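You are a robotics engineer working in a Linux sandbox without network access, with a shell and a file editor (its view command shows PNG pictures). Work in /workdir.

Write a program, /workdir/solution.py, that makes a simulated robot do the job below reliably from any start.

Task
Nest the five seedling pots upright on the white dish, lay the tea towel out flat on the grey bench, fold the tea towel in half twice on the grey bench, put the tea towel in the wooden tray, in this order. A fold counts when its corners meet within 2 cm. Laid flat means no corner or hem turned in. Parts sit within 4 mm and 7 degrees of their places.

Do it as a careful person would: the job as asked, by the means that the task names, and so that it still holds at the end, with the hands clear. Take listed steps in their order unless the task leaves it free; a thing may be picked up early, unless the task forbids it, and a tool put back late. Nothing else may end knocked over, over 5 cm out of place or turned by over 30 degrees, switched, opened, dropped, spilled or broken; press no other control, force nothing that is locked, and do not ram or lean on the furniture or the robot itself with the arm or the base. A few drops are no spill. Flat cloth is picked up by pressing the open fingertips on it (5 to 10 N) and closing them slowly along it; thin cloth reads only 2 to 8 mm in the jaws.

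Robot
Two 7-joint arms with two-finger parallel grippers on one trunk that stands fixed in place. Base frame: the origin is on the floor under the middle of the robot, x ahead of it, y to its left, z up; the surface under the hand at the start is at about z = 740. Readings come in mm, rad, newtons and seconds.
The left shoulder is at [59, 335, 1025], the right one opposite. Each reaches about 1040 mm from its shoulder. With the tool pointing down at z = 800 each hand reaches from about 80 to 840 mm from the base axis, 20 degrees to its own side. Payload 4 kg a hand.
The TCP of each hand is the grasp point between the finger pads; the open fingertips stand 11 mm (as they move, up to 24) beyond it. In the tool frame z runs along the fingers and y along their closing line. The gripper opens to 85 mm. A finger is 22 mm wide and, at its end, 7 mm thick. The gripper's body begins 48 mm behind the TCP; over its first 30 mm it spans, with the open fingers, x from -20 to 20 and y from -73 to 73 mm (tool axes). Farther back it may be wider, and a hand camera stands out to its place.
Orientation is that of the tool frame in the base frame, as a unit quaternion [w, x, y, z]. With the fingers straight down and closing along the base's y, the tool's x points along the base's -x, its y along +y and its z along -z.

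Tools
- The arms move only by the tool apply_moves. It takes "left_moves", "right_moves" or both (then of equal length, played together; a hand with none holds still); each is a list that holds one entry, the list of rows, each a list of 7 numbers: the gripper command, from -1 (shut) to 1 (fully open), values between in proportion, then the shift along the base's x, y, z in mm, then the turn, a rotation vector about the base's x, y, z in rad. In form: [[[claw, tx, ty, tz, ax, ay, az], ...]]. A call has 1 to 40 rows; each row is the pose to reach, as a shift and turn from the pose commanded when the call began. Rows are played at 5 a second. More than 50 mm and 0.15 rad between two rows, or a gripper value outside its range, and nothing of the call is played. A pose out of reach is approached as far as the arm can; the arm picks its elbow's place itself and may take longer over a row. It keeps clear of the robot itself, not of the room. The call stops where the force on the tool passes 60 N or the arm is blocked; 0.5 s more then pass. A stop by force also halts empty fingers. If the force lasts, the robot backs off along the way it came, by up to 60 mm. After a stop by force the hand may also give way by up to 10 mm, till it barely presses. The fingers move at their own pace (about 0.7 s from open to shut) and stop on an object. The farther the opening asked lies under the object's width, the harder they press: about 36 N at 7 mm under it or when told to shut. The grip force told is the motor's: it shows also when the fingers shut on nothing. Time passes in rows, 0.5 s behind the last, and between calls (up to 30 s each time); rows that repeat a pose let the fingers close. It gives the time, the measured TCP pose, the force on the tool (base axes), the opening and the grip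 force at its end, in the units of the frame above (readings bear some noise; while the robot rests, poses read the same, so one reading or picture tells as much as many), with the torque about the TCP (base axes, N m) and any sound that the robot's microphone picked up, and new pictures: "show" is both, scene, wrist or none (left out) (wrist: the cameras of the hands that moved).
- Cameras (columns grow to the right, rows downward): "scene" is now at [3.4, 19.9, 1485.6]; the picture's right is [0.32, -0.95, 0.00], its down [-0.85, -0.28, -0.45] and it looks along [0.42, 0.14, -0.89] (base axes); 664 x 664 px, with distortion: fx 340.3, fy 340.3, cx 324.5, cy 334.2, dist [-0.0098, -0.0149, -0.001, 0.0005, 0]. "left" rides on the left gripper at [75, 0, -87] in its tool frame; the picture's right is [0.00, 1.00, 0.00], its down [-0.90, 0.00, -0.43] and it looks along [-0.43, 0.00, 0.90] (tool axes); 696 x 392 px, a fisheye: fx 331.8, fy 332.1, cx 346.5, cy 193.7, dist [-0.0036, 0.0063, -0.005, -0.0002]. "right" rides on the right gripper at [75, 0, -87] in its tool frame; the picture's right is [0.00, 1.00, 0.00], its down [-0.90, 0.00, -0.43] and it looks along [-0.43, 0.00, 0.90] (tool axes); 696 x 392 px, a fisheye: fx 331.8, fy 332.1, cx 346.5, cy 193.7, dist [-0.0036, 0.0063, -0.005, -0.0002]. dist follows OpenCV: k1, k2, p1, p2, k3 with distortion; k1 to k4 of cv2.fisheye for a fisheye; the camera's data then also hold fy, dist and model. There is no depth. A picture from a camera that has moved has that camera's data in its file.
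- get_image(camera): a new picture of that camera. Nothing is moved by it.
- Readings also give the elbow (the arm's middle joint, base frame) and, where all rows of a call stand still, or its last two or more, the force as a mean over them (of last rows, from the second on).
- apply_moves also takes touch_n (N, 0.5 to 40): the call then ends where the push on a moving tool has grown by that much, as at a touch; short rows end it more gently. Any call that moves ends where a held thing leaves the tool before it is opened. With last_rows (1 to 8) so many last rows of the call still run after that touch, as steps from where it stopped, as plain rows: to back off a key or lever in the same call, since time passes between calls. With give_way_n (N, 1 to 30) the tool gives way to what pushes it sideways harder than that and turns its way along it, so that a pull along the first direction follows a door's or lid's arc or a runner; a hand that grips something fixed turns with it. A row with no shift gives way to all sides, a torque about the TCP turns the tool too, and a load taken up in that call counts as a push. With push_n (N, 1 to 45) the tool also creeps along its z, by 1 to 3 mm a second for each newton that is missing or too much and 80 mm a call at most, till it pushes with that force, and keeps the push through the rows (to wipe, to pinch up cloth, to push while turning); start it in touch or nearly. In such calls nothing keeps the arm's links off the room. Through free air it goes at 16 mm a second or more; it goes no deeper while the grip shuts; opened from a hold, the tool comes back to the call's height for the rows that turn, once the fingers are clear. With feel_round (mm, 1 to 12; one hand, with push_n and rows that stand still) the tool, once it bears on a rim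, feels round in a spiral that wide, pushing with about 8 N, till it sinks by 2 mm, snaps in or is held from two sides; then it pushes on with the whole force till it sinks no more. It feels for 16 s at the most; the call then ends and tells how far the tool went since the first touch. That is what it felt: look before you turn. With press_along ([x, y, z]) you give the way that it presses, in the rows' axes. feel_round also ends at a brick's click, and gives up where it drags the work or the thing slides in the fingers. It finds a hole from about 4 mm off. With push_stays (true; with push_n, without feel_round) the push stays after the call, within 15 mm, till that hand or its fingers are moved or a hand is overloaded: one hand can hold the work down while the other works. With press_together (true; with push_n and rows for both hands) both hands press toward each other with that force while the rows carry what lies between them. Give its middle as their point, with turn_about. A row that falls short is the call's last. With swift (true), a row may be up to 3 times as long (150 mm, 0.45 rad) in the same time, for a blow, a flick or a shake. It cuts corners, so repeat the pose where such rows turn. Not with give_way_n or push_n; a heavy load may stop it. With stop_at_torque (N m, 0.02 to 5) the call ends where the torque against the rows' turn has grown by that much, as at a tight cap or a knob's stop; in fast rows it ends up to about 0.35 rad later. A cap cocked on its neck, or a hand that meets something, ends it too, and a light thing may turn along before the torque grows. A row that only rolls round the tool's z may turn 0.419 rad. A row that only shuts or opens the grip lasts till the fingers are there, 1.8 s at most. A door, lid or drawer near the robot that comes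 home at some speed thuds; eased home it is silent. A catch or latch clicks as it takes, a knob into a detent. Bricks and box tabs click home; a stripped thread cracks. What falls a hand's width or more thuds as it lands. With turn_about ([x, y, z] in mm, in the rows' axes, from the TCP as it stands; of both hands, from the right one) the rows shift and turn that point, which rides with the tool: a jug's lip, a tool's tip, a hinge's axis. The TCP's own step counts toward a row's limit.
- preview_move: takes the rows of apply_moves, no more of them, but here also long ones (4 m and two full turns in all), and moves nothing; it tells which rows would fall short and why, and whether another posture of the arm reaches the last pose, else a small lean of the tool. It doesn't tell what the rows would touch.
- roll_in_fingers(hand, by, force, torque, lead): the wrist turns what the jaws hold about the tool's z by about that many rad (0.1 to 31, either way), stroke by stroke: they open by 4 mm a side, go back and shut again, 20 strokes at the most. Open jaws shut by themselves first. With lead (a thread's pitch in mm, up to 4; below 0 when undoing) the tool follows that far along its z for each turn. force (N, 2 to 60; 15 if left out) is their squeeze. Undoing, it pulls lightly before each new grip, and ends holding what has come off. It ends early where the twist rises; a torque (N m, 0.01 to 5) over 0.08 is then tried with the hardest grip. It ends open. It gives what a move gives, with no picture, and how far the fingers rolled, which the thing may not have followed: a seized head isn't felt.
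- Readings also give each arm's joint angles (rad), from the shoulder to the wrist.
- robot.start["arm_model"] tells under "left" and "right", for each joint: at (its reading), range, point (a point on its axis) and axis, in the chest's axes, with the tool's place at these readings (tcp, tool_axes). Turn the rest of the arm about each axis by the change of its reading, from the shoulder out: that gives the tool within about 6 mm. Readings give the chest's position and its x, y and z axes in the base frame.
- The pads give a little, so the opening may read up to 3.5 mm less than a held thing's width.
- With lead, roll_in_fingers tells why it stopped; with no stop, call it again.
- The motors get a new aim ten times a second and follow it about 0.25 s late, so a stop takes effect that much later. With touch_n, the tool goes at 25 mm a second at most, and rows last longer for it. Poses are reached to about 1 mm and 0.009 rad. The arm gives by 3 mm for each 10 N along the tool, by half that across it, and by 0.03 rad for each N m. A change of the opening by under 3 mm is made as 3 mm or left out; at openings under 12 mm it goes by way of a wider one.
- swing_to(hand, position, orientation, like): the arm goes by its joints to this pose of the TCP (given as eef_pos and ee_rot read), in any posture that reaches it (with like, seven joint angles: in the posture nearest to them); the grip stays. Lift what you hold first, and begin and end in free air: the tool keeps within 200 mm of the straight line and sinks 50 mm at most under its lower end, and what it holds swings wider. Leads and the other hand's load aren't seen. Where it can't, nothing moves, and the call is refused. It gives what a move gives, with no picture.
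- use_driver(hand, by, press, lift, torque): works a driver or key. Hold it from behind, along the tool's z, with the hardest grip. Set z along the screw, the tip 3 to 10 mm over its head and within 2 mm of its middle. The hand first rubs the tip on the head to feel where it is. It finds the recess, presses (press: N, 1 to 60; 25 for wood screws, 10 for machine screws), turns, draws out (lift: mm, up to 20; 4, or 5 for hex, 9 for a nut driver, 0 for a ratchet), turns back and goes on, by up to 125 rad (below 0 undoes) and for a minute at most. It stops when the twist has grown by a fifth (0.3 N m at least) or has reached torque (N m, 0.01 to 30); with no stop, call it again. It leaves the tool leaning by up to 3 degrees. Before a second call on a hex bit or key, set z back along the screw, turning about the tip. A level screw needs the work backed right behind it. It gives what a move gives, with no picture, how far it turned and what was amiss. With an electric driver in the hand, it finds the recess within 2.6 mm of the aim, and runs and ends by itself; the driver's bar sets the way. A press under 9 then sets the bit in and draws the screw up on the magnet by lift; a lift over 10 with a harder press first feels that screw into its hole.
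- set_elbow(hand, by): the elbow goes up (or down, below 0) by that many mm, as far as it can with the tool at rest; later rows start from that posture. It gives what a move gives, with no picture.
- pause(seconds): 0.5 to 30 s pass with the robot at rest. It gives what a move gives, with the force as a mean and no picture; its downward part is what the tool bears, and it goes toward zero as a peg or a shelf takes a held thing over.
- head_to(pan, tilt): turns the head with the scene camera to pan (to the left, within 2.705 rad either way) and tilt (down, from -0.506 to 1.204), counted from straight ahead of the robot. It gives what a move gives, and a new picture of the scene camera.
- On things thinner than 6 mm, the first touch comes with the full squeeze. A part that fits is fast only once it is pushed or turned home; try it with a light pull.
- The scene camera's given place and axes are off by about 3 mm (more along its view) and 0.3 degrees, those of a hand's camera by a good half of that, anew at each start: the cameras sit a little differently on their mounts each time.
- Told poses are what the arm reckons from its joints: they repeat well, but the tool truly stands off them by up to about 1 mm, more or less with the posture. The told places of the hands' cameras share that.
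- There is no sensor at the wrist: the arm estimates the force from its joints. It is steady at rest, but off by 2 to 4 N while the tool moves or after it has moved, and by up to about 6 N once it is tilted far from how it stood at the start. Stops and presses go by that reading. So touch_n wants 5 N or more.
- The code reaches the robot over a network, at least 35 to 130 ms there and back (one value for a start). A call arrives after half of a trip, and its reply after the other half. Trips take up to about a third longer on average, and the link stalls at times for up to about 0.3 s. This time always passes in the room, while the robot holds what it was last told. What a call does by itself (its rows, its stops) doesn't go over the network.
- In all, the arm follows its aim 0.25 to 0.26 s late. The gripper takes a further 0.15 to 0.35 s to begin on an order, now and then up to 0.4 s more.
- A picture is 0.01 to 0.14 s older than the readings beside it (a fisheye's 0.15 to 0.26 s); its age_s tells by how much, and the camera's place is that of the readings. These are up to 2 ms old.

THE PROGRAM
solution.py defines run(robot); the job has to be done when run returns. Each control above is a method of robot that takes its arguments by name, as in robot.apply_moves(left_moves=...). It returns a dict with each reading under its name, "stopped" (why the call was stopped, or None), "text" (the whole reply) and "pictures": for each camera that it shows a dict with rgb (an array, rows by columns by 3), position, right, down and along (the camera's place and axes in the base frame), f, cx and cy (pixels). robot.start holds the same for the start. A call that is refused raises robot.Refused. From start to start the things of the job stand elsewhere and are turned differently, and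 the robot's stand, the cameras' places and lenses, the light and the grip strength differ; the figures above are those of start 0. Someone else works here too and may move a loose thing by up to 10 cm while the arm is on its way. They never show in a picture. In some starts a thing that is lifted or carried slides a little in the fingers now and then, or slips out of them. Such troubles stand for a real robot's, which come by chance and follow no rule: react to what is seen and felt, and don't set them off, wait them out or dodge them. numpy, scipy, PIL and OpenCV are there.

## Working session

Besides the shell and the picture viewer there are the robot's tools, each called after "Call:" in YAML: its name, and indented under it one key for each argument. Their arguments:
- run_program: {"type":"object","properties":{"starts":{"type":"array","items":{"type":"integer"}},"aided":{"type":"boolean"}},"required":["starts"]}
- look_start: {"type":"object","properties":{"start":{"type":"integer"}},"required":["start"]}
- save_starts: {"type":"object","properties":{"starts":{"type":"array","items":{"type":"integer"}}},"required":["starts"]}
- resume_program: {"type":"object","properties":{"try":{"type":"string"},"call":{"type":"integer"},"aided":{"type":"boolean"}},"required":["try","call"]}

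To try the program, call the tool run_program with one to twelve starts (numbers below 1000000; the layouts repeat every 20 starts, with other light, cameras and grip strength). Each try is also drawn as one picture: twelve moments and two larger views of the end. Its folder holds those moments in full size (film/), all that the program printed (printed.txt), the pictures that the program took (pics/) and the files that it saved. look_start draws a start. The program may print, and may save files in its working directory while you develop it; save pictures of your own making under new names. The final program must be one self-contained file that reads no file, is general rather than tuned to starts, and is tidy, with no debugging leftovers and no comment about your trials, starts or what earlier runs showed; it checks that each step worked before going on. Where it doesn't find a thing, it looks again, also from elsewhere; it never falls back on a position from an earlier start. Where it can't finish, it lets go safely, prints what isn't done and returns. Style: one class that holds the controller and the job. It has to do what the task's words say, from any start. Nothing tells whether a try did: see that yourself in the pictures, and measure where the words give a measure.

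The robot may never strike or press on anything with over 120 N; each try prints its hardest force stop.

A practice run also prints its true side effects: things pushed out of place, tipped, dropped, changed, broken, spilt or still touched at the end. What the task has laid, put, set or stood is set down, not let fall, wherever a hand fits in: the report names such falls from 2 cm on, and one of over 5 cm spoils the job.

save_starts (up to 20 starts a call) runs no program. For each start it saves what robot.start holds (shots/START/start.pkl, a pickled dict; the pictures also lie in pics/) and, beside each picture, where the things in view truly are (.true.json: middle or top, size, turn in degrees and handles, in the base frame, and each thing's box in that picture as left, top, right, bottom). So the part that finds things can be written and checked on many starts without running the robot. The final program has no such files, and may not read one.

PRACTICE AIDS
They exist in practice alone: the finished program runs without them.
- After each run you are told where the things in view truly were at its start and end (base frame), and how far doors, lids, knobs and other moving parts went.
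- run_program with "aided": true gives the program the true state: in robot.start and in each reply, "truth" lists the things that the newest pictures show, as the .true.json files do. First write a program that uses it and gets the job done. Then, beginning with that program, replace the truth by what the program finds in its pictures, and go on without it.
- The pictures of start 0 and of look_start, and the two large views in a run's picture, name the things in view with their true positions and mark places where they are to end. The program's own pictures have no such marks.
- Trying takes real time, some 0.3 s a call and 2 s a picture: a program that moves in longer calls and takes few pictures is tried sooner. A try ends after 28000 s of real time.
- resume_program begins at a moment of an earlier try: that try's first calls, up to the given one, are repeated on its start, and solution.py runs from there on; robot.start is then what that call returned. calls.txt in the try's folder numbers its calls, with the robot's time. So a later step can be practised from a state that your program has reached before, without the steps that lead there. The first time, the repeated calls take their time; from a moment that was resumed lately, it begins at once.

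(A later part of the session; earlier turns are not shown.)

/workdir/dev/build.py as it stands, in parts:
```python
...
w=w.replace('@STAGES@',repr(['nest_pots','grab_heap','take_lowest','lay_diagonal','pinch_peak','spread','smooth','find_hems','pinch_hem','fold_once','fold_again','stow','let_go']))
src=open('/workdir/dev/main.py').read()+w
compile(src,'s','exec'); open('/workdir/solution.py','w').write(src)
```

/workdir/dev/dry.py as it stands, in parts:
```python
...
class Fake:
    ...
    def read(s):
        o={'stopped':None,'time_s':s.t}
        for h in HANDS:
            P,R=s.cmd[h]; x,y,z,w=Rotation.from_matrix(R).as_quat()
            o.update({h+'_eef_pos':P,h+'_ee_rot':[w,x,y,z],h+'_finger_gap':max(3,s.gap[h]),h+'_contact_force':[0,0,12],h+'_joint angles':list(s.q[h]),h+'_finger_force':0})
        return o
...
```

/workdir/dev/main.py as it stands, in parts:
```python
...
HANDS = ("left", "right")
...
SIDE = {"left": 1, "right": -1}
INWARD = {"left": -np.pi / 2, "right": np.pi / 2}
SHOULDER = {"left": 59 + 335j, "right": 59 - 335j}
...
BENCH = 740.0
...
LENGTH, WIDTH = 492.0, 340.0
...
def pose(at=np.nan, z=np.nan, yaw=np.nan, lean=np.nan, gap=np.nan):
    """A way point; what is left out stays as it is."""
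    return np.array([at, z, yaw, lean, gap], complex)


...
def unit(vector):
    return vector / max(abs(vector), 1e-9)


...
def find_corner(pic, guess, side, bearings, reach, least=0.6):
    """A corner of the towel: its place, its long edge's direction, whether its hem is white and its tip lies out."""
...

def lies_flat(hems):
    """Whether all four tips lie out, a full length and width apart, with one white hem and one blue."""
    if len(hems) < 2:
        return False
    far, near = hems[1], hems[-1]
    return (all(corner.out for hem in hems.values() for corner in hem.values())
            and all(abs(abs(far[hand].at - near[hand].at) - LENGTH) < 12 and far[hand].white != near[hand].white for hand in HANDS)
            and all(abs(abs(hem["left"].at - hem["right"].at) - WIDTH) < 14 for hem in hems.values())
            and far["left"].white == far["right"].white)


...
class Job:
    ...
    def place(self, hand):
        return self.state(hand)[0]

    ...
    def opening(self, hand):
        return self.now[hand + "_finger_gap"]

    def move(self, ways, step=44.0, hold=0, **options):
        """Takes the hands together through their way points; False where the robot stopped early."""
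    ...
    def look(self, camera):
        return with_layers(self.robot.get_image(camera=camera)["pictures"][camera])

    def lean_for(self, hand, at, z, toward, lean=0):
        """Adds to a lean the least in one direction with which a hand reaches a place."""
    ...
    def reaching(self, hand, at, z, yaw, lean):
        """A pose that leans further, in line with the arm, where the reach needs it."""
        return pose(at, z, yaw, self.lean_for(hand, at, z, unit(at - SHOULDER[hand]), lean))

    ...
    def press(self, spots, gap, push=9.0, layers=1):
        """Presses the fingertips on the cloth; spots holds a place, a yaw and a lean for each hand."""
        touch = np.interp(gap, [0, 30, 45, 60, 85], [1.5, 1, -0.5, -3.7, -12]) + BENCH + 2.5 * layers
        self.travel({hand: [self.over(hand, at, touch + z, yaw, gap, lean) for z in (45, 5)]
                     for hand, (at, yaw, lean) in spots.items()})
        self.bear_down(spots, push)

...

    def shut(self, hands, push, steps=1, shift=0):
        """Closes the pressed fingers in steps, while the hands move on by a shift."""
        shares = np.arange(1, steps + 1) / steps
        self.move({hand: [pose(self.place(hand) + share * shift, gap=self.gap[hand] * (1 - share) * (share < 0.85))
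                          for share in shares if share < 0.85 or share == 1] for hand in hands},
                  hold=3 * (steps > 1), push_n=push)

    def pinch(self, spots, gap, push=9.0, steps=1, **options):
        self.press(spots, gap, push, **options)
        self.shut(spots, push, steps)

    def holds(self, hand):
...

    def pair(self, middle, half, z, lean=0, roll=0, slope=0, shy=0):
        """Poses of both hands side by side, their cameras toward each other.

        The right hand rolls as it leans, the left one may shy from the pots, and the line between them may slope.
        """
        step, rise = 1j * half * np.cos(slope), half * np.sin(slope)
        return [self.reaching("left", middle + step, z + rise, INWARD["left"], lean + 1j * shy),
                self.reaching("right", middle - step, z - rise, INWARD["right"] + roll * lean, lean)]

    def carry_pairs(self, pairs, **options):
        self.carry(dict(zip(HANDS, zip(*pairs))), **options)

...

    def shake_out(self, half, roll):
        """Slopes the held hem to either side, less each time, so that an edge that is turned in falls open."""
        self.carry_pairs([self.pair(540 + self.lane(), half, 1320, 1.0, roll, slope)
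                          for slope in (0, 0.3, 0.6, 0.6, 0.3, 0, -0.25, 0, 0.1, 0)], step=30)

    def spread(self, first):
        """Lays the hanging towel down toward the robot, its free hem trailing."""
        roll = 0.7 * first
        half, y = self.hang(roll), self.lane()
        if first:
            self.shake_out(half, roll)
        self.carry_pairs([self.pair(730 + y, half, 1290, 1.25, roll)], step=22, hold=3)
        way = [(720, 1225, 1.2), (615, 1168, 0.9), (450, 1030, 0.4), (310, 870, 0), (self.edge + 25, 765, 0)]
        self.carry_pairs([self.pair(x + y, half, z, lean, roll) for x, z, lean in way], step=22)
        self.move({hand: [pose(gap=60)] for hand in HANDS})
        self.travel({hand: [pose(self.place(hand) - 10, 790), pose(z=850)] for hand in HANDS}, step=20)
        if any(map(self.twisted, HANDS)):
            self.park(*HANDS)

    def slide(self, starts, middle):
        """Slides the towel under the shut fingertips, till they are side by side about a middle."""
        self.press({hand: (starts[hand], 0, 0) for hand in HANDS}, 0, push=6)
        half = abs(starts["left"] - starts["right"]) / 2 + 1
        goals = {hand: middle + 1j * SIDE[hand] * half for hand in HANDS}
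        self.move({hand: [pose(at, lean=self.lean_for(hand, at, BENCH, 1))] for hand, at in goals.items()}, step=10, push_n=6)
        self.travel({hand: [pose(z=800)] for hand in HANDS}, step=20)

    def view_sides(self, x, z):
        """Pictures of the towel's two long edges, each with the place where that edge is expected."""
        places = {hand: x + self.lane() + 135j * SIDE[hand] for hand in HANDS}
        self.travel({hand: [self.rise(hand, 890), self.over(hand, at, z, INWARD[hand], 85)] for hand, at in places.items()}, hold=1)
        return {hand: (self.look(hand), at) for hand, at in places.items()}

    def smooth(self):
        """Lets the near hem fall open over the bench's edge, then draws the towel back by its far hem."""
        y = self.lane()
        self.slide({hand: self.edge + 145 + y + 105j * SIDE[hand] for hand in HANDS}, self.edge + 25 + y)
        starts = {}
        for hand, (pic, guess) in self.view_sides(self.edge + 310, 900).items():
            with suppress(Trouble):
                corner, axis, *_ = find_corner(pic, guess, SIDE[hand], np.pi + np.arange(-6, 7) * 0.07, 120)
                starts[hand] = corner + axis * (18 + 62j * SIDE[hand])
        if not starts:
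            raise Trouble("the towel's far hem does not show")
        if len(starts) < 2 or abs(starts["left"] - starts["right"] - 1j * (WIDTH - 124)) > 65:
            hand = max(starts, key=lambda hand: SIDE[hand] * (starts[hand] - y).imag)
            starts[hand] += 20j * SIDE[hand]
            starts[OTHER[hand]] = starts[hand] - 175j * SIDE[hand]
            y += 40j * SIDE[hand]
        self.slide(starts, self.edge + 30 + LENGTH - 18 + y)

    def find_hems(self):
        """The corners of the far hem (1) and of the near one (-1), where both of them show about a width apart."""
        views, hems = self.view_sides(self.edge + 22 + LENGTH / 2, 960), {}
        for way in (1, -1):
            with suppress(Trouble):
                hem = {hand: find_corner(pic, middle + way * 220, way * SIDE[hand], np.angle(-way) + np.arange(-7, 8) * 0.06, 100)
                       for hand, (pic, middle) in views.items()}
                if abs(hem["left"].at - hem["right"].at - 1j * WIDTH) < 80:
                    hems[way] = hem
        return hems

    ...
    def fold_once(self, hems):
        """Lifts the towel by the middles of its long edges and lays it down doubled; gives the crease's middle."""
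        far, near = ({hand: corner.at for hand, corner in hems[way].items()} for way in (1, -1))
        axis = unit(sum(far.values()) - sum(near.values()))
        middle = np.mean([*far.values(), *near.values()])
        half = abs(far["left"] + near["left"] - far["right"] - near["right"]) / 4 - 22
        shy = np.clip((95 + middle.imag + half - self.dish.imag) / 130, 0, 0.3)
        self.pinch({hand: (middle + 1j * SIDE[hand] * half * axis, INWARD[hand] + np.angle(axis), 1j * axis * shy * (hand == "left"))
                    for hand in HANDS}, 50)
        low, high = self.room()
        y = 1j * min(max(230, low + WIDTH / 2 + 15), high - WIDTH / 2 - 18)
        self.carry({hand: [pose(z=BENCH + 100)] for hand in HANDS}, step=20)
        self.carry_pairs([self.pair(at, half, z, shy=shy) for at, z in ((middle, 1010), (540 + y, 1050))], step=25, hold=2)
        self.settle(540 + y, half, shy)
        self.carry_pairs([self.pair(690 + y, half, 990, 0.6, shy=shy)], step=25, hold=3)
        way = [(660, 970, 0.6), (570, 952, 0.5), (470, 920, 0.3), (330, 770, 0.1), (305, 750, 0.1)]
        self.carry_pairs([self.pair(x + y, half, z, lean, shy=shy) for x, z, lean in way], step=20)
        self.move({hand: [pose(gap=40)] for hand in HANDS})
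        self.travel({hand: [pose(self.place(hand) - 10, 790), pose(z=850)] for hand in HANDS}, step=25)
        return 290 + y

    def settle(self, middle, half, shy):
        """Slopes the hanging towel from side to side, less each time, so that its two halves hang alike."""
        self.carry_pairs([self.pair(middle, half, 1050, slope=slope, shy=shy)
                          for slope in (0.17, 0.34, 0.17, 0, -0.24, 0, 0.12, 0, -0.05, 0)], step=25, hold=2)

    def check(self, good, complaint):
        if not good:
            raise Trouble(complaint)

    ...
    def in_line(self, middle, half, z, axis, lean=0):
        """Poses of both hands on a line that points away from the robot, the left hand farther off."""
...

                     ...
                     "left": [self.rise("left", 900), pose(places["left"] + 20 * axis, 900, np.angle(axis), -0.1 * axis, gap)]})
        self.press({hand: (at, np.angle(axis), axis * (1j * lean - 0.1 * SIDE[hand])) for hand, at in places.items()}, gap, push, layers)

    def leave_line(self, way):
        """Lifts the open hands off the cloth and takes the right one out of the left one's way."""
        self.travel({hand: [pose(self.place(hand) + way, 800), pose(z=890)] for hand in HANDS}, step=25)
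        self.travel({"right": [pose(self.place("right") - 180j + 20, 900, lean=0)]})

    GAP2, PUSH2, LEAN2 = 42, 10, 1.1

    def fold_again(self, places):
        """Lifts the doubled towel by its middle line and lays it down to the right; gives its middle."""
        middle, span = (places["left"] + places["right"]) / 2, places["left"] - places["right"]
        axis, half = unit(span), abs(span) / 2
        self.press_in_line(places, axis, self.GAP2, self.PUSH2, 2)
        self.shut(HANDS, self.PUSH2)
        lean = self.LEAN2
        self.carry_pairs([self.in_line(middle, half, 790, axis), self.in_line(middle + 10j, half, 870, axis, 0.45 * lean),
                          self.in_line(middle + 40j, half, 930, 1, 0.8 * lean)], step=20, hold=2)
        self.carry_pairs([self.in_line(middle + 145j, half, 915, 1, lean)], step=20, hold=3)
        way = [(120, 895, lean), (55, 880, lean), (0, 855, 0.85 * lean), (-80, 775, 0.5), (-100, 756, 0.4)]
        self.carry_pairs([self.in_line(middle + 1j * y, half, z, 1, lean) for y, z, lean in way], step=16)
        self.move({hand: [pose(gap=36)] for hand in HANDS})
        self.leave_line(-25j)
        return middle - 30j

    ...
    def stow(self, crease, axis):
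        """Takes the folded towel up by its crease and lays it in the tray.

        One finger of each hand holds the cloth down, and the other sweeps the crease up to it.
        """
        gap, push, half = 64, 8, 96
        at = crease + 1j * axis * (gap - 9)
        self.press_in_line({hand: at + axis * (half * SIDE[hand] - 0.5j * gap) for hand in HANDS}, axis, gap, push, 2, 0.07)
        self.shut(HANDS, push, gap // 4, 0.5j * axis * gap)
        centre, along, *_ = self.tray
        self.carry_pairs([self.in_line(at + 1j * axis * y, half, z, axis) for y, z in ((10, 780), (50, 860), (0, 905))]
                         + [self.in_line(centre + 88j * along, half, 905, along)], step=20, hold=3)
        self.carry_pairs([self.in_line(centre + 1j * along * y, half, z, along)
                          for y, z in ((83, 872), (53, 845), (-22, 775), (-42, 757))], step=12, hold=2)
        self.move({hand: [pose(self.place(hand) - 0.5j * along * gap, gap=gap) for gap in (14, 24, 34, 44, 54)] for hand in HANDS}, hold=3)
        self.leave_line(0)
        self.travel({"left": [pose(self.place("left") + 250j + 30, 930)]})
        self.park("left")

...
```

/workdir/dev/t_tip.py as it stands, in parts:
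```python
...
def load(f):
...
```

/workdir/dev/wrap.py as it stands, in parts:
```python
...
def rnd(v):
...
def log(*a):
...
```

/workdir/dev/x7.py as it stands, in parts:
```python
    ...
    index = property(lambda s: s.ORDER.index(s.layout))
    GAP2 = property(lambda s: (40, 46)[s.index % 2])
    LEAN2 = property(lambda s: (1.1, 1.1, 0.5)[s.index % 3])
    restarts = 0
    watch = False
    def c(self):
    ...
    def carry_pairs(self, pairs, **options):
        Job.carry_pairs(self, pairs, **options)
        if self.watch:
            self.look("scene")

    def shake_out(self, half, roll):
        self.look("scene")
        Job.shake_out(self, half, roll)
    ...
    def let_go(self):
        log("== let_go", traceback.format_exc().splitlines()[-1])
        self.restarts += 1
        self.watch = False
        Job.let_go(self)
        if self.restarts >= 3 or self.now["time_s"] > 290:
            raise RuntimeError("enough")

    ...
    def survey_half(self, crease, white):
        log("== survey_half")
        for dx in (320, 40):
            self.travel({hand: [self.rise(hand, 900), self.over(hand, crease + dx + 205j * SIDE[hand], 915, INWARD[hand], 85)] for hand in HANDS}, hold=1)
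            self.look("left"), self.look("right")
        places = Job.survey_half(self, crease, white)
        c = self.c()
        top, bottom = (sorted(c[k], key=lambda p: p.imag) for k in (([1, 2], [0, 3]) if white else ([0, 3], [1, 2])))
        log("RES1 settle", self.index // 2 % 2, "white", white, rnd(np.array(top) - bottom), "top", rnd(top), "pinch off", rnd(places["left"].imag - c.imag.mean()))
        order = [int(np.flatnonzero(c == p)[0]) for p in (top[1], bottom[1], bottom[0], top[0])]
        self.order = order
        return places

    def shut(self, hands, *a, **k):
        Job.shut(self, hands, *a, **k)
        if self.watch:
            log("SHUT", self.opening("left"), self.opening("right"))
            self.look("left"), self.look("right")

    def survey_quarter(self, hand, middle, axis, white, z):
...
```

```bash
cd /workdir; grep -E "^RES|^EXP" runs/018_start*/log.txt runs/017_start*/log.txt runs/016_start*/log.txt | cut -c6-250
```

```text
018_start10/log.txt:RES1 False (5.0+8.0j, 7.0+10.0j) top (620.0-31.0j, 615.0+314.0j) crease (376.0-35.0j, 372.0+306.0j)
018_start10/log.txt:EXP2 39 52 d 7.87 gaps 11.5 5.3 moved (33.0, 30.0, -5.00, -4.00)
018_start10/log.txt:RES2 76.8 (-10.0-77.0j, 1.0-1.0j, 5.0-5.0j, -3.0-14.0j) static moved (5.0-5.0j, 4.0-4.0j)
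018_start10/log.txt:EXP3 2 gaps 13.6 9.3 moved (65.0, 4.00, 3.00, 3.00)
018_start10/log.txt:RES3 2 18.7 (-4.8-53.2j, 1.2+23.4j, 5.5+19.7j, -1.9+10.1j) -> (-0.5-12.0j, -4.4+6.3j, 6.4+2.6j, -1.6+3.1j) in tray 111.8+103.0j
018_start12/log.txt:RES1 True (-2.0-4.0j, 3.0-4.0j) top (615.0+63.0j, 619.0+406.0j) crease (375.0+69.0j, 375.0+408.0j)
018_start12/log.txt:EXP2 39 49 d -4.03 gaps 7.6 7.9 moved (32.0, 36.0, -4.00, -4.00)
018_start12/log.txt:RES2 26.5 (-6.0-16.0j, -3.0+8.0j, 5.0+6.0j, -1.0+10.0j) static moved (5.0+6.0j, 2.0+6.0j)
018_start12/log.txt:EXP3 2 gaps 7.2 8.8 moved (11.0, 8.00, 4.00, 5.00)
018_start12/log.txt:RES3 2 31.3 (-4.6-18.0j, -1.8+6.0j, 6.2+4.1j, 0.2+8.0j) -> (-6.2-17.1j, -9.6+1.9j, 12.0+2.7j, 3.8+12.5j) in tray 125.7+95.0j
018_start13/log.txt:RES1 False (7.0+9.0j, 3.0+8.0j) top (619.0+70.0j, 619.0+416.0j) crease (377.0+67.0j, 376.0+410.0j)
018_start13/log.txt:EXP2 45 59 d 8.87 gaps 10.5 10.7 moved (44.0, 35.0, -1.00, -1.00)
018_start13/log.txt:RES2 26.4 (-11.0-21.0j, -4.0-11.0j, 0.0+3.0j, -3.0-6.0j) static moved (0.0+3.0j, 0.0+2.0j)
018_start13/log.txt:EXP3 0 gaps 12.0 8.0 moved (5.00, 5.00, 2.00, 2.00)
018_start13/log.txt:RES3 0 29.5 (-6.2-12.4j, 0.5-2.2j, 4.3+11.8j, 1.4+2.8j) -> (3.4-16.9j, 0.2-6.6j, -0.8+11.4j, -2.7+12.0j) in tray 104.2+99.1j
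018_start15/log.txt:RES1 True (17.0-5.0j, 72.0+38.0j) top (620.0+42.0j, 616.0+387.0j) crease (378.0+42.0j, 365.0+376.0j)
018_start15/log.txt:EXP2 39 50 d -5.38 gaps 7.7 5.5 moved (34.0, 31.0, -14.0, -3.00)
018_start15/log.txt:RES2 85.0 (-26.0-16.0j, -16.0+25.0j, 5.0-7.0j, -73.0-38.0j) static moved (5.0-7.0j, <180.0)
018_start15/log.txt:EXP3 0 gaps 12.5 7.2 moved (8.00, 10.0, 8.00, 11.0)
018_start15/log.txt:RES3 0 62.4 (1.6-7.0j, 11.0+34.2j, 32.5+2.5j, -45.0-29.7j) -> (11.3-32.7j, 10.3+7.3j, 9.2+12.2j, -30.8+13.3j) in tray 93.5+98.3j
018_start2/log.txt:RES1 True (6.0+20.0j, 4.0+3.0j) top (618.0+61.0j, 620.0+391.0j) crease (373.0+47.0j, 375.0+387.0j)
018_start2/log.txt:EXP2 45 66 d 19.8 gaps 4.1 6.5 moved (52.0, 33.0, -5.00, -5.00)
018_start2/log.txt:RES2 64.8 (-11.0-51.0j, -8.0-14.0j, -1.0+13.0j, -4.0+11.0j) static moved (-1.0+13.0j, 0.0+14.0j)
018_start2/log.txt:EXP3 0 gaps 6.0 4.1 moved (-5.00, 1.00, -2.00, -2.00)
018_start2/log.txt:RES3 0 49.6 (-8.6-40.1j, -2.3-3.6j, 7.1+22.7j, 3.9+21.0j) -> (-4.9-16.0j, -4.8-22.3j, 7.1+11.6j, 2.6+26.8j) in tray 119.8+74.0j
018_start3/log.txt:RES1 True (-1.0+1.0j, 7.0+1.0j) top (618.0+9.0j, 619.0+355.0j) crease (372.0+8.0j, 376.0+351.0j)
018_start3/log.txt:EXP2 39 47 d 1.01 gaps 6.0 5.5 moved (29.0, 23.0, -6.00, -6.00)
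018_start3/log.txt:RES2 8.54 (-1.0-3.0j, 1.0+5.0j, 0.0+3.0j, -7.0+2.0j) static moved (0.0+3.0j, 0.0+3.0j)
018_start3/log.txt:EXP3 0 gaps 12.7 4.3 moved (5.00, 6.00, 6.00, 6.00)
018_start3/log.txt:RES3 0 23.3 (0.8-4.7j, 2.7+3.3j, 1.7+1.3j, -5.3+0.2j) -> (1.6-12.2j, -2.3+2.3j, 2.9-0.9j, -2.2+10.8j) in tray 119.5+98.7j
018_start8/log.txt:RES1 True (6.0+6.0j, 7.0+5.0j) top (621.0+155.0j, 619.0+499.0j) crease (376.0+152.0j, 374.0+494.0j)
018_start8/log.txt:EXP2 39 51 d 5.90 gaps 7.7 4.8 moved (38.0, 32.0, -6.00, -6.00)
018_start8/log.txt:RES2 19.4 (-12.0-7.0j, -3.0+6.0j, 4.0+4.0j, -3.0-1.0j) static moved (4.0+4.0j, 4.0+4.0j)
018_start8/log.txt:EXP3 1 gaps 4.8 4.0 moved (-1.00, 2.00, -2.00, -2.00)
018_start8/log.txt:RES3 1 42.4 (-8.4-7.6j, 0.5+5.5j, 7.5+3.6j, 0.5-1.5j) -> (0.5-23.5j, -3.1-2.8j, 4.9+7.5j, -2.4+18.8j) in tray 119.0+90.0j
018_start9/log.txt:RES1 True (4.0-5.0j, 6.0-5.0j) top (621.0-35.0j, 619.0+312.0j) crease (373.0-30.0j, 377.0+312.0j)
018_start9/log.txt:EXP2 45 56 d -4.96 gaps 3.5 7.2 moved (36.0, 39.0, -5.00, -5.00)
018_start9/log.txt:RES2 35.2 (2.0+0.0j, -2.0-35.0j, 0.0-2.0j, 5.0-6.0j) static moved (6.0-7.0j, 5.0-6.0j)
018_start9/log.txt:EXP3 1 gaps 4.3 4.1 moved (0.00, 1.00, -2.00, -2.00)
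018_start9/log.txt:RES3 1 57.9 (0.3+10.8j, -2.2-24.4j, -1.6+8.7j, 3.5+4.9j) -> (4.6+0.2j, -3.0-30.1j, -5.6+27.7j, 4.1+2.2j) in tray 129.3+82.8j
016_start0/log.txt:EXP2 0 (1, 75, 6, 8) gaps 4.1 3.5 width top, bottom (343.0, 328.0) gather (64.9, 29.6) moved (19.0, 37.0, -28.0, -11.0)
016_start0/log.txt:EXP2 1 (1, 60, 6, 6) gaps 8.7 3.5 width top, bottom (326.0, 345.1) gather (46.0, 43.9) moved (23.0, 24.0, -22.0, -21.0)
016_start0/log.txt:EXP2 2 (0, 60, 9, 6) gaps 9.3 10.4 width top, bottom (322.0, 343.1) gather (37.8, 38.6) moved (18.0, 18.0, -20.0, -21.0)
016_start0/log.txt:EXP4 0 ('edge', 80, 7, 0.04, 1) crease 405.0+263.0j 404.5+276.3j gaps 14.8 11.6 moved (-6.00, -7.00, -5.00, -6.00)
016_start0/log.txt:RES4 0 ('edge', 80, 7, 0.04, 1) before (-5.8-31.0j, 2.2-5.0j, 5.2+28.0j, -1.8+8.0j) after (4.5-20.2j, 14.5+12.8j, -24.5-10.2j, 5.5+17.8j)
016_start0/log.txt:EXP4 1 ('top', 80, 6, 0, 0) crease 407.4+225.0j 406.9+235.2j gaps 8.7 6.7 moved (28.0, 32.0, -1.00, 32.0)
016_start0/log.txt:RES4 1 ('top', 80, 6, 0, 0) before (4.5-20.2j, 14.5+12.8j, -24.5-10.2j, 5.5+17.8j) after (-1.8-11.5j, 8.2+23.5j, -15.8-40.5j, 9.2+28.5j)
016_start0/log.txt:EXP4 2 ('edge', 80, 12, 0.02, 1) crease 413.9+203.8j 414.9+228.8j gaps 7.5 4.3 moved (-2.00, -3.00, -3.00, -2.00)
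016_start0/log.txt:RES4 2 ('edge', 80, 12, 0.02, 1) before (-1.8-11.5j, 8.2+23.5j, -15.8-40.5j, 9.2+28.5j) after (-0.5-11.8j, -2.5+24.2j, 5.5-41.8j, -2.5+29.2j)
016_start10/log.txt:EXP2 0 (1, 75, 6, 8) gaps 10.5 8.1 width top, bottom (346.0, 342.0) gather (77.9, 53.9) moved (-28.0, -30.0, 48.0, 26.0)
016_start10/log.txt:EXP2 1 (1, 75, 11, 8) gaps 4.3 3.7 width top, bottom (313.4, 334.0) gather (62.8, 60.9) moved (-28.0, -31.0, 32.0, 33.0)
016_start10/log.txt:EXP2 2 (1, 75, 6, 8) gaps 4.0 3.1 width top, bottom (308.3, 331.0) gather (55.6, 54.0) moved (-24.0, -28.0, 28.0, 30.0)
016_start10/log.txt:EXP4 0 ('edge', 80, 7, 0.04, 1) crease 398.9+244.4j 397.0+258.8j gaps 9.3 7.1 moved (-3.00, -6.00, -3.00, -4.00)
016_start10/log.txt:RES4 0 ('edge', 80, 7, 0.04, 1) before (-22.5-17.8j, -0.5+51.2j, 20.5-6.8j, 2.5-26.8j) after (-16.0-30.0j, -9.0+69.0j, 21.0-9.0j, 4.0-30.0j)
016_start10/log.txt:EXP4 1 ('edge', 80, 7, 0.04, 0) crease 400.8+225.3j 400.1+230.0j gaps 12.1 5.9 moved (31.0, 30.0, 31.0, 30.0)
016_start10/log.txt:RES4 1 ('edge', 80, 7, 0.04, 0) before (-16.0-30.0j, -9.0+69.0j, 21.0-9.0j, 4.0-30.0j) after (-17.5-26.2j, -3.5+63.8j, 18.5-9.2j, 2.5-28.2j)
016_start10/log.txt:EXP4 2 ('edge', 80, 7, 0.04, 1) crease 405.9+197.8j 404.5+216.2j gaps 9.9 5.9 moved (-5.00, -10.0, -9.00, -8.00)
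016_start10/log.txt:RES4 2 ('edge', 80, 7, 0.04, 1) before (-17.5-26.2j, -3.5+63.8j, 18.5-9.2j, 2.5-28.2j) after (-12.2-21.8j, -11.2+48.2j, 17.8-2.8j, 5.8-23.8j)
016_start11/log.txt:EXP2 0 (0, 75, 6, 8) gaps 4.9 4.5 width top, bottom (345.0, 341.0) gather (88.9, 84.8) moved (-52.0, -52.0, 37.0, 33.0)
016_start11/log.txt:EXP2 1 (0, 60, 9, 6) gaps 11.9 4.5 width top, bottom (302.1, 301.2) gather (9.13, 7.16) moved (12.0, 10.0, 19.0, 19.0)
016_start11/log.txt:EXP2 2 (0, 75, 6, 8) gaps 3.8 10.1 width top, bottom (323.0, 324.0) gather (49.0, 40.8) moved (-13.0, -23.0, 26.0, 28.0)
016_start11/log.txt:EXP4 0 ('edge', 60, 7, 0.05, 1) crease 408.5+277.5j 408.5+280.2j gaps 6.6 7.3 moved (-3.00, -4.00, -4.00, -4.00)
016_start11/log.txt:RES4 0 ('edge', 60, 7, 0.05, 1) before (-10.8-18.2j, 4.2+38.8j, 6.2-12.2j, 0.2-8.2j) after (-6.8-22.8j, -1.8+32.2j, 6.2-6.8j, 2.2-2.8j)
016_start11/log.txt:EXP4 1 ('edge', 80, 12, 0.02, 1) crease 409.7+268.2j 409.7+268.8j gaps 16.1 8.0 moved (3.00, 3.00, 2.00, 2.00)
016_start11/log.txt:RES4 1 ('edge', 80, 12, 0.02, 1) before (-6.8-22.8j, -1.8+32.2j, 6.2-6.8j, 2.2-2.8j) after (-8.2-21.8j, -2.2+31.2j, 6.8-6.8j, 3.8-2.8j)
016_start11/log.txt:EXP4 2 ('edge', 60, 7, 0.05, 1) crease 407.7+242.1j 407.2+252.0j gaps 13.3 7.3 moved (-6.00, -5.00, -6.00, -6.00)
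016_start11/log.txt:RES4 2 ('edge', 60, 7, 0.05, 1) before (-8.2-21.8j, -2.2+31.2j, 6.8-6.8j, 3.8-2.8j) after (-16.8-16.0j, 11.2+30.0j, 4.2-9.0j, 1.2-5.0j)
016_start14/log.txt:EXP2 0 (0, 60, 9, 6) gaps 11.9 2.3 width top, bottom (344.0, 345.0) gather (49.9, 45.9) moved (23.0, 23.0, -27.0, -23.0)
016_start14/log.txt:EXP2 1 (0, 75, 6, 8) gaps 12.5 4.1 width top, bottom (335.0, 341.0) gather (55.0, 55.0) moved (28.0, 28.0, -27.0, -27.0)
016_start14/log.txt:EXP2 2 (0, 60, 9, 6) gaps 11.9 9.9 width top, bottom (307.0, 314.0) gather (19.0, 20.0) moved (-1.00, -2.00, -21.0, -21.0)
016_start14/log.txt:EXP4 0 ('edge', 80, 12, 0.02, 1) crease 407.6+237.0j 407.7+249.1j gaps 4.1 7.5 moved (-10.0, -2.00, 1.00, 4.00)
016_start14/log.txt:RES4 0 ('edge', 80, 12, 0.02, 1) before (9.5-27.2j, 74.5-52.2j, 83.5+14.8j, -167.5+64.8j) after (-5.5-33.2j, 93.5-42.2j, 103.5+28.8j, -191.5+46.8j)
016_start14/log.txt:EXP4 1 ('edge', 60, 7, 0.05, 1) crease 406.9+206.6j 406.6+220.4j gaps 7.5 4.1 moved (-3.00, -3.00, -4.00, 0.00)
016_start14/log.txt:RES4 1 ('edge', 60, 7, 0.05, 1) before (-5.5-33.2j, 93.5-42.2j, 103.5+28.8j, -191.5+46.8j) after (-8.2-34.0j, 108.8-20.0j, 108.8+72.0j, -209.2-18.0j)
016_start14/log.txt:EXP4 2 ('edge', 80, 12, 0.02, 1) crease 408.1+195.1j 407.5+208.6j gaps 14.5 7.2 moved (8.00, -9.00, -13.0, -18.0)
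016_start14/log.txt:RES4 2 ('edge', 80, 12, 0.02, 1) before (-8.2-34.0j, 108.8-20.0j, 108.8+72.0j, -209.2-18.0j) after (-106.2+59.0j, 138.8-85.0j, 172.8-2.0j, -205.2+28.0j)
016_start2/log.txt:EXP2 0 (0, 75, 6, 8) gaps 12.1 3.6 width top, bottom (346.0, 344.0) gather (59.0, 55.0) moved (27.0, 28.0, -31.0, -28.0)
016_start2/log.txt:EXP2 1 (1, 75, 11, 8) gaps 4.1 4.1 width top, bottom (336.0, 339.1) gather (59.9, 54.9) moved (26.0, 26.0, -34.0, -29.0)
016_start2/log.txt:EXP2 2 (1, 75, 6, 1) gaps 4.8 4.4 width top, bottom (331.2, 339.1) gather (57.8, 54.9) moved (26.0, 26.0, -32.0, -29.0)
016_start2/log.txt:EXP4 0 ('edge', 60, 7, 0.05, 1) crease 409.2+288.0j 409.2+289.5j gaps 12.8 13.3 moved (-8.00, -7.00, -7.00, -9.00)
016_start2/log.txt:RES4 0 ('edge', 60, 7, 0.05, 1) before (-8.0-38.2j, 1.0-23.2j, 9.0+33.8j, -2.0+27.8j) after (-2.0+3.0j, 1.0-30.0j, 6.0+16.0j, -5.0+11.0j)
016_start2/log.txt:EXP4 1 ('edge', 80, 7, 0.04, 0) crease 409.1+266.0j 408.9+263.6j gaps 11.6 8.3 moved (18.0, 30.0, 33.0, 32.0)
016_start2/log.txt:RES4 1 ('edge', 80, 7, 0.04, 0) before (-2.0+3.0j, 1.0-30.0j, 6.0+16.0j, -5.0+11.0j) after (-1.5-7.5j, 3.5-22.5j, 2.5+14.5j, -4.5+15.5j)
016_start2/log.txt:EXP4 2 ('edge', 48, 7, 0.07, 1) crease 409.7+247.3j 409.4+244.5j gaps 8.0 13.6 moved (-3.00, -3.00, -4.00, -4.00)
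016_start2/log.txt:RES4 2 ('edge', 48, 7, 0.07, 1) before (-1.5-7.5j, 3.5-22.5j, 2.5+14.5j, -4.5+15.5j) after (12.2-26.5j, 11.2-11.5j, -10.8+20.5j, -12.8+17.5j)
```

```bash
cd /workdir; cp dev/main.py dev/main_v6.py; python - <<'EOF'
import re
p='/workdir/dev/main.py'; s=open(p).read()
def rep(a,b):
    global s
    assert s.count(a)==1,(s.count(a),a)
    s=s.replace(a,b)
rep('''    def pair(self, middle, half, z, lean=0, roll=0, slope=0, shy=0):
        """Poses of both hands side by side, their cameras toward each other.

        The right hand rolls as it leans, the left one may shy from the pots, and the line between them may slope.
        """
        step, rise = 1j * half * np.cos(slope), half * np.sin(slope)
        return [self.reaching("left", middle + step, z + rise, INWARD["left"], lean + 1j * shy),
                self.reaching("right", middle - step, z - rise, INWARD["right"] + roll * lean, lean)]
''','''    def pair(self, middle, half, z, lean=0, roll=0, shy=0):
        """Poses of both hands side by side, their cameras toward each other.

        The right hand may roll as it leans, and the left one may shy from the pots.
        """
        return [self.reaching("left", middle + 1j * half, z, INWARD["left"], lean + 1j * shy),
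                self.reaching("right", middle - 1j * half, z, INWARD["right"] + roll * lean, lean)]
''')
a=s.index('    def shake_out'); b=s.index('    def spread(')
s=s[:a]+s[b:]
rep('''        if first:
            self.shake_out(half, roll)
''','')
a=s.index('    def settle('); b=s.index('    def check(')
s=s[:a]+s[b:]
rep('''        self.settle(540 + y, half, shy)
''','')
rep('''def lies_flat(hems):''','''def side_by_side(left, right, distance):
    """Whether two places lie across the bench from each other, about as far apart as they do on the flat towel."""
    return -70 < abs(left - right) - distance < 25 and abs(np.angle((left - right) / 1j)) < 0.5


def lies_flat(hems):''')
rep('''                if abs(hem["left"].at - hem["right"].at - 1j * WIDTH) < 80:''','''                if side_by_side(hem["left"].at, hem["right"].at, WIDTH):''')
rep('''        starts = {}
        for hand, (pic, guess) in self.view_sides(self.edge + 310, 900).items():
            with suppress(Trouble):
                corner, axis, *_ = find_corner(pic, guess, SIDE[hand], np.pi + np.arange(-6, 7) * 0.07, 120)
                starts[hand] = corner + axis * (18 + 62j * SIDE[hand])
''','''        starts, out = {}, {}
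        for hand, (pic, guess) in self.view_sides(self.edge + 310, 900).items():
            with suppress(Trouble):
                corner, axis, _, out[hand] = find_corner(pic, guess, SIDE[hand], np.pi + np.arange(-6, 7) * 0.07, 120)
                starts[hand] = corner + axis * (18 + 62j * SIDE[hand])
''')
rep('''        if len(starts) < 2 or abs(starts["left"] - starts["right"] - 1j * (WIDTH - 124)) > 65:
            hand = max(starts, key=lambda hand: SIDE[hand] * (starts[hand] - y).imag)
''','''        if len(starts) < 2 or not side_by_side(starts["left"], starts["right"], WIDTH - 124):
            hand = max(starts, key=lambda hand: (out[hand], SIDE[hand] * (starts[hand] - y).imag))
''')
rep('''    def shut(self, hands, push, steps=1, shift=0):
        """Closes the pressed fingers in steps, while the hands move on by a shift."""
        shares = np.arange(1, steps + 1) / steps
        self.move({hand: [pose(self.place(hand) + share * shift, gap=self.gap[hand] * (1 - share) * (share < 0.85))
                          for share in shares if share < 0.85 or share == 1] for hand in hands},
                  hold=3 * (steps > 1), push_n=push)

    def pinch(self, spots, gap, push=9.0, steps=1, **options):
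        self.press(spots, gap, push, **options)
        self.shut(spots, push, steps)
''','''    def shut_slowly(self, gap, push, side=0):
        """Closes the pressed fingers of both hands; where a side is given, the fingers on that side stay put."""
        gaps = [*np.arange(gap - 3.5, 12, -3.5), 0]
        self.move({hand: [pose(self.place(hand) + side * (gap - now) / 2, gap=now) for now in gaps] for hand in HANDS},
                  hold=3, push_n=push)

    def pinch(self, spots, gap, push=9.0):
        self.press(spots, gap, push)
        self.move({hand: [pose(gap=0)] for hand in spots}, push_n=push)
''')
rep('''        self.shut(HANDS, self.PUSH2)
''','''        self.shut_slowly(self.GAP2, self.PUSH2)
''')
rep('''        self.shut(HANDS, push, gap // 4, 0.5j * axis * gap)
''','''        self.shut_slowly(gap, push, 1j * axis)
''')
rep('''        self.carry_pairs([self.in_line(at + 1j * axis * y, half, z, axis) for y, z in ((10, 780), (50, 860), (0, 905))]
                         + [self.in_line(centre + 88j * along, half, 905, along)], step=20, hold=3)
        self.carry_pairs([self.in_line(centre + 1j * along * y, half, z, along)
                          for y, z in ((83, 872), (53, 845), (-22, 775), (-42, 757))], step=12, hold=2)
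''','''        lean = self.LEAN3
        self.carry_pairs([self.in_line(at + 1j * axis * y, half, z, axis) for y, z in ((10, 780), (50, 860), (0, 915))]
                         + [self.in_line(centre + 100j * along, half, 915, along, 0.4 * lean),
                            self.in_line(centre + 97j * along, half, 900, along, lean)], step=20, hold=3)
        way = [(93, 872, lean), (62, 845, lean), (25, 812, 0.9 * lean), (-18, 775, 0.5 * lean), (-42, 757, 0.1 * lean)]
        self.carry_pairs([self.in_line(centre + 1j * along * y, half, z, along, lean) for y, z, lean in way], step=12, hold=2)
''')
rep("GAP2, PUSH2, LEAN2 = 42, 10, 1.1","GAP2, PUSH2, LEAN2, LEAN3 = 42, 10, 1.1, -1.0")
open(p,'w').write(s)
EOF
cat dev/dry.py; grep -n "out of reach" -B25 runs/019_start8/log.txt | head -60 | cut -c1-220
```

```text
"""Kinematic dry run with stubbed vision: catches Python errors, reach problems and arm clashes."""
import sys,json,pickle,inspect; sys.path.insert(0,'dev')
import numpy as np, main, geo
from main import *
def seg(a,b,c,d):
    t=np.linspace(0,1,12)[:,None]; return np.linalg.norm((a+t*(b-a))[:,None]-(c+t*(d-c))[None],axis=2).min()
class Fake:
    class Refused(Exception): pass
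    def __init__(s,S):
        s.start=S; s.q={h:np.array(S[h+'_joint angles']) for h in HANDS}; s.gap={h:85 for h in HANDS}; s.t=0; s.said={}
        s.cmd={h:geo.fk(h,s.q[h])[:2] for h in HANDS}; s.start=dict(S,**s.read())
    def read(s):
        o={'stopped':None,'time_s':s.t}
        for h in HANDS:
            P,R=s.cmd[h]; x,y,z,w=Rotation.from_matrix(R).as_quat()
            o.update({h+'_eef_pos':P,h+'_ee_rot':[w,x,y,z],h+'_finger_gap':max(3,s.gap[h]),h+'_contact_force':[0,0,12],h+'_joint angles':list(s.q[h]),h+'_finger_force':0})
        return o
    def say(s,kind,v):
        f=[x for x in inspect.stack() if x.function not in ('say','apply_moves','play','move','go','travel','carry','carry_pairs','press','pinch','bear_down','slide','shut','arc')][0]
        k=(f.function,f.lineno,kind); s.said[k]=max(s.said.get(k,-1e9),round(v,2))
    def apply_moves(s,left_moves=None,right_moves=None,**k):
        mv={h:m[0] for h,m in zip(HANDS,(left_moves,right_moves)) if m}
        base=dict(s.cmd); n=len(list(mv.values())[0]); assert n<=40
        for h,m in mv.items():
            m=np.array([[0]*7]+m); assert np.linalg.norm(np.diff(m[:,1:4],axis=0),axis=1).max()<=50
            r=Rotation.from_rotvec(m[:,4:]); assert (r[1:]*r[:-1].inv()).magnitude().max()<=0.15
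        for i in range(n):
            for h,m in mv.items():
                p=base[h][0]+m[i][1:4]; r=Rotation.from_rotvec(m[i][4:])*Rotation.from_matrix(base[h][1])
                q=s.q[h].copy(); q[2]*=0.9
                s.q[h],e,er=geo.ik(h,p,r,q,40); s.cmd[h]=p,r.as_matrix(); s.gap[h]=(m[i][0]+1)*42.5
                if e>2 or er>0.02: s.say(h+' short',e+100*er)
            C={}
            for h in HANDS:
                P,R,pts,_=geo.fk(h,s.q[h])
                C[h]=[(pts[1],pts[3],50),(pts[3],pts[5],47),(pts[5],P-R[:,2]*100,47),(P-R[:,2]*100,P+R[:,2]*15,22),(P-R[:,2]*110+R[:,0]*30,P-R[:,2]*100+R[:,0]*80,28),(P-R[:,2]*150,P-R[:,2]*150-R[:,0]*55,28)]
            N=['upper','fore','wrist','fingers','camera','back']
            d,i1,i2=min((seg(a,b,c,e)-r1-r2,i1,i2) for i1,(a,b,r1) in enumerate(C['left']) for i2,(c,e,r2) in enumerate(C['right']))
            if d<20: s.say(f'clash {N[i1]}/{N[i2]}',-d)
            for h in HANDS:
                d=min(seg(a,b,np.array([3,10,740.]),np.array([3,20,1520.]))-r-50 for a,b,r in C[h])
                if d<0: s.say('trunk',-d)
                if s.stack is not None:
                    d=min(seg(a,b,s.stack-[0,0,100],s.stack)-r-29 for a,b,r in C[h])
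                    if d<30: s.say('stack',-d)
        s.t+=n*.2+.5
        return s.read()
    stack=None
    def head_to(s,**k): return s.read()
    def swing_to(s,hand,like,**k):
        P,R=s.cmd[hand]; s.q[hand]=geo.ik(hand,P,Rotation.from_matrix(R),like)[0]; s.say('swing '+hand,1); return s.read()
    def pause(s,**k): return s.read()
    def get_image(s,camera): return s.start
DX,DY=0,0
def go(n):
    S=pickle.load(open(f'shots/{n}/start.pkl','rb'))
    T=json.load(open(f'shots/{n}/pics/000_left.true.json'))['things']+json.load(open(f'shots/{n}/pics/000_scene.true.json'))['things']
    pots=list({complex(*t['centre'][:2]) for t in T if t['name']=='seedling pot'}); dish=[complex(*t['centre'][:2]) for t in T if t['name']=='white dish'][0]
    main.find_pots=lambda pic,z:list(pots); main.find_dish=lambda *a:(dish,1); main.fit_rim=lambda pic,l,g,z,*a:(g,z,1)
    def fs(pic,plane,count,width,window,guess,reach,angles):
        ax=heading(np.mean(angles)); return guess-ax*complex(window[0]+window[1],window[2]+window[3])/2,ax,1
    main.find_stripes=fs; main.hanging_outline=lambda *a:np.array([900.]); main.lowest_tip=lambda *a:np.array([540+DX,DY,950.])
    def fc(pic,guess,side,bearings,reach,least=0):
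        ax=heading(np.mean(bearings)); return Corner(guess-ax*(26+35j*side),ax,bool(ax.real>0),True)
    main.stripe_reach=lambda *a:np.array([1.,1.]); main.find_corner=fc; main.find_edge=lambda *a:181.
    tr=[t for t in T if t['name']=='wooden tray'][0]; ax=heading(np.radians(tr['yaw'])); ax=ax if abs(ax.real)>.7 else 1j*ax
    main.find_tray=lambda p:(complex(*tr['centre'][:2]),ax*np.sign(ax.real),315,235)
    R=Fake(S)
    ns=dict(vars(main),log=lambda *a:0,rnd=str,traceback=__import__('traceback'))
    exec('class X(Job):\n    pass\n'+(open('dev/'+EXTRA).read() if EXTRA else ''),ns)
    class D(ns['X']):
        layout=n; own=np.array([[500,40,741],[500,45,741],[500,380,741],[500,385,741.]]); truth=[dict(name='tea towel',corners=[[280,50,741],[520,50,741],[280,230,741],[520,230,741]])]
        LEAN2=1.1
        def let_go(s):
            import traceback; traceback.print_exc(); raise SystemExit
        def find_hems(s):
            o=Job.find_hems(s); s.k=getattr(s,'k',0)+1
            if s.k==1: o[1]['left']=o[1]['left']._replace(out=False)
            return o
        def survey_half(s,m,w):
            y=m.imag; s.own=np.array([[620,y-172,741],[615,y-177,741],[615,y+167,741],[620,y+172,741.]])
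            return ns['X'].survey_half(s,m,w)
        def take_lowest(s,h): Job.take_lowest(s,h); return 570
        def has_pot(s): return True
        def locate_stack(s,pic): pass
        def flatten(s): R.stack=np.array([dish.real,dish.imag,850]); return Job.flatten(s)
    D(R).work()
    print(n,'time',round(R.t)); 
    for k,v in R.said.items(): print('   ',k,v)
EXTRA=sys.argv[1] if not sys.argv[1].isdigit() else ''
for n in sys.argv[1+bool(EXTRA):]: go(int(n))
116-    s029_shake_out_1204_scene [[532, 162, 1305], [498, 157, 871], [522, 488, 831], [539, 457, 1291]] open 0.1
117-171s/533 shake_out_821 | l 539.9+445.6j z1320.3 F[1.1, -4.2, 0.3] gap 2.4 gf 42 | r 541.0+177.6j z1320.1 F[0.3, 2.6, -3.4] gap 1.9 gf 43 
118-    s030_shake_out_1206_scene [[532, 166, 1334], [547, 169, 888], [541, 491, 860], [539, 452, 1321]] open 0.08
119-174s/547 spread_830 | l 730.8+446.0j z1288.6 F[0.5, -5.3, -0.8] gap 2.4 gf 43 | r 729.1+178.9j z1289.6 F[0.8, 1.0, -2.7] gap 1.9 gf 42 
120-182s/574 spread_832 | l 235.2+445.6j z795.3 F[-0.6, 1.0, 0.5] gap 2.4 gf 43 | r 235.3+178.5j z794.4 F[0.0, 1.7, 0.3] gap 1.9 gf 43 
121-183s/578 spread_832 | l 205.9+444.9j z765.5 F[1.4, 1.3, 0.3] gap 2.4 gf 42 | r 207.1+178.2j z766.1 F[1.2, 1.3, -0.6] gap 1.9 gf 43 
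122-185s/584 spread_833 | l 206.4+445.1j z765.8 F[2.0, 1.6, 0.4] gap 60.0 gf 0 | r 206.7+178.5j z766.3 F[-0.3, -0.1, -1.4] gap 60.0 gf 0 
123-187s/587 spread_834 | l 195.8+445.3j z849.9 F[-0.6, 1.3, -0.6] gap 60.0 gf 0 | r 196.7+178.4j z849.6 F[2.0, 1.2, 0.7] gap 60.0 gf 0 
124-== smooth() after call 102
125-190s/596 slide_840 | l 326.3+417.3j z749.4 F[-0.7, -0.2, 0.3] gap 0.0 gf 35 | r 325.8+206.6j z748.8 F[0.9, 1.0, -1.8] gap 0.0 gf 35 
126-192s/599 bear_down_655 | l 326.4+417.1j z743.5 F[-0.9, -0.4, 0.5] gap 0.0 gf 35 | r 325.9+206.6j z740.1 F[0.6, 1.4, 1.3] gap 0.0 gf 34 
127-193s/603 bear_down_655 | l 326.4+417.0j z741.0 F[-0.7, -1.0, 5.6] gap 0.0 gf 35 | r 325.9+206.6j z739.9 F[-0.3, 0.4, 6.3] gap 0.0 gf 35 
128-196s/613 slide_843 | l 207.4+418.7j z745.4 F[1.6, 2.8, 1.9] gap 0.0 gf 35 | r 209.0+207.8j z739.8 F[5.4, 1.8, 6.3] gap 0.0 gf 34 
129-198s/618 slide_844 | l 207.6+418.5j z800.2 F[-1.3, 1.9, -0.3] gap 0.0 gf 35 | r 206.0+206.1j z796.5 F[1.3, 1.1, -0.9] gap 0.0 gf 34 
130-202s/629 view_sides_849 | l 490.0+446.6j z899.5 F[-1.4, 0.0, 0.4] gap 85.1 gf 0 | r 490.8+177.3j z899.8 F[0.4, 0.6, 0.1] gap 85.1 gf 0 
131-    s031_view_sides_850_left [[137, 190, 770], [573, 201, 745], [518, 519, 741], [161, 448, 721]] open 0.69
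132-    s032_view_sides_850_right [[137, 190, 770], [573, 201, 745], [518, 519, 741], [161, 448, 721]] open 0.69
133-      find_stripes -> (475.5+524.2j, <-167.7, 1.00)
134-      find_corner -> (481.9+525.6j, <-167.7, False, True)
135-      find_stripes -> (530.6+192.2j, <-175.7, 1.00)
136-      find_corner -> (573.2+195.4j, <-175.7, True, True)
137-207s/643 slide_840 | l 477.7+481.8j z749.3 F[-1.2, 0.0, 1.2] gap 0.0 gf 31 | r 478.6+306.6j z750.1 F[0.4, 0.2, -0.4] gap 0.0 gf 33 
138-209s/646 bear_down_655 | l 478.1+482.0j z745.6 F[0.8, -0.5, 1.9] gap 0.0 gf 31 | r 482.5+308.2j z746.0 F[-0.1, 0.7, 4.4] gap 0.0 gf 33 
139-210s/649 bear_down_655 | l 478.0+482.0j z742.4 F[0.8, 0.8, 1.6] gap 0.0 gf 31 | r 482.9+308.7j z746.0 F[-0.3, 0.2, 5.5] gap 0.0 gf 33 
140-211s/652 bear_down_655 | l 478.3+481.8j z741.3 F[0.5, 0.3, 6.4] gap 0.0 gf 31 | r 483.0+308.7j z745.7 F[-0.7, 0.0, 6.6] gap 0.0 gf 33 
141:== let_go <run_path>.Trouble: a place is out of reach
```

```bash
cd /workdir; python - <<'EOF'
p='/workdir/dev/main.py'; s=open(p).read()
def rep(a,b):
    global s
    assert s.count(a)==1,(s.count(a),a)
    s=s.replace(a,b)
rep('''        self.move({hand: [pose(at, lean=self.lean_for(hand, at, BENCH, 1))] for hand, at in goals.items()}, step=10, push_n=6)
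''','''        self.move({hand: [pose(at, lean=self.lean_for(hand, at, BENCH, unit(at - SHOULDER[hand])))] for hand, at in goals.items()},
                  step=10, push_n=6)
''')
open(p,'w').write(s)
p='/workdir/dev/x7.py'; s=open(p).read()
rep('''    GAP2 = property(lambda s: (40, 46)[s.index % 2])
    LEAN2 = property(lambda s: (1.1, 1.1, 0.5)[s.index % 3])
''','''    GAP2 = property(lambda s: (36, 44)[s.index % 2])
    PUSH2 = property(lambda s: (7, 12)[s.index // 2 % 2])
    LEAN2 = 1.0
    LEAN3 = -1.0
''')
a=s.index('    def shake_out'); b=s.index('    def let_go')
s=s[:a]+s[b:]
rep('''    def shut(self, hands, *a, **k):
        Job.shut(self, hands, *a, **k)
        if self.watch:
            log("SHUT", self.opening("left"), self.opening("right"))
            self.look("left"), self.look("right")
''','''    def shut_slowly(self, gap, push, side=0):
        self.look("left")
        before = self.c()[self.order]
        Job.shut_slowly(self, gap, push, side)
        self.look("left"), self.look("right")
        log("SHUT", gap, push, self.opening("left"), self.opening("right"), "moved", rnd((self.c()[self.order] - before).imag))
''')
rep('"RES1 settle", self.index // 2 % 2, "white"','"RES1 white"')
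rep('''        if self.watch:
            self.look("scene")
''','''        if self.watch:
            self.look("scene")
            if len(getattr(self, "order", ())):
                log("HANG", self.own[self.order].astype(int).tolist())
''')
rep('''        self.watch = False
''','''        self.watch, self.order = False, []
''')
rep('''self.now["time_s"] > 290''','''self.now["time_s"] > 250''')
open('/workdir/dev/x8.py','w').write(s)
EOF
python - <<'EOF'
import json
for n in range(20):
    T=json.load(open(f'/workdir/shots/{n}/pics/000_scene.true.json'))['things']
    t=[t for t in T if t['name']=='wooden tray'][0]; print(n,t['centre'][:2],t['yaw'],end=' | ')
EOF
python dev/dry.py x8.py 0 8 9 12 13 19 2>&1 | grep -E "time|stow|fold_again|leave_line|Error|Trouble|smooth|line "
```

```text
0 [392.0, -193.0] -81.0 | 1 [488.0, -188.0] -71.0 | 2 [477.0, -170.0] -72.0 | 3 [470.0, -206.0] -68.0 | 4 [413.0, -221.0] -112.0 | 5 [456.0, -225.0] -89.0 | 6 [482.0, -148.0] -79.0 | 7 [382.0, -178.0] -98.0 | 8 [422.0, -31.0] -75.0 | 9 [414.0, -227.0] -103.0 | 10 [407.0, -212.0] -87.0 | 11 [454.0, -158.0] -114.0 | 12 [489.0, -127.0] -79.0 | 13 [454.0, -137.0] -74.0 | 14 [415.0, -196.0] -116.0 | 15 [487.0, -132.0] -91.0 | 16 [480.0, -169.0] -113.0 | 17 [408.0, -139.0] -92.0 | 18 [430.0, -182.0] -85.0 | 19 [420.0, -229.0] -116.0 | 0 time 290
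8 time 291
    ('fold_again', 975, 'clash upper/fore') -8.87
    ('stow', 1013, 'clash upper/fore') -2.11
    ('stow', 1017, 'clash upper/fore') -10.69
9 time 291
    ('stow', 1017, 'clash back/camera') -15.52
    ('stow', 1018, 'clash back/camera') -14.8
    ('leave_line', 963, 'clash back/camera') -15.41
12 time 290
13 time 291
19 time 292
    ('stow', 1013, 'clash fore/fore') 31.64
    ('stow', 1017, 'clash fore/fore') 17.17
    ('stow', 1017, 'clash back/camera') -2.74
    ('stow', 1018, 'clash back/camera') -2.7
    ('leave_line', 963, 'clash back/camera') -2.68
    ('leave_line', 964, 'clash back/camera') -14.99
```

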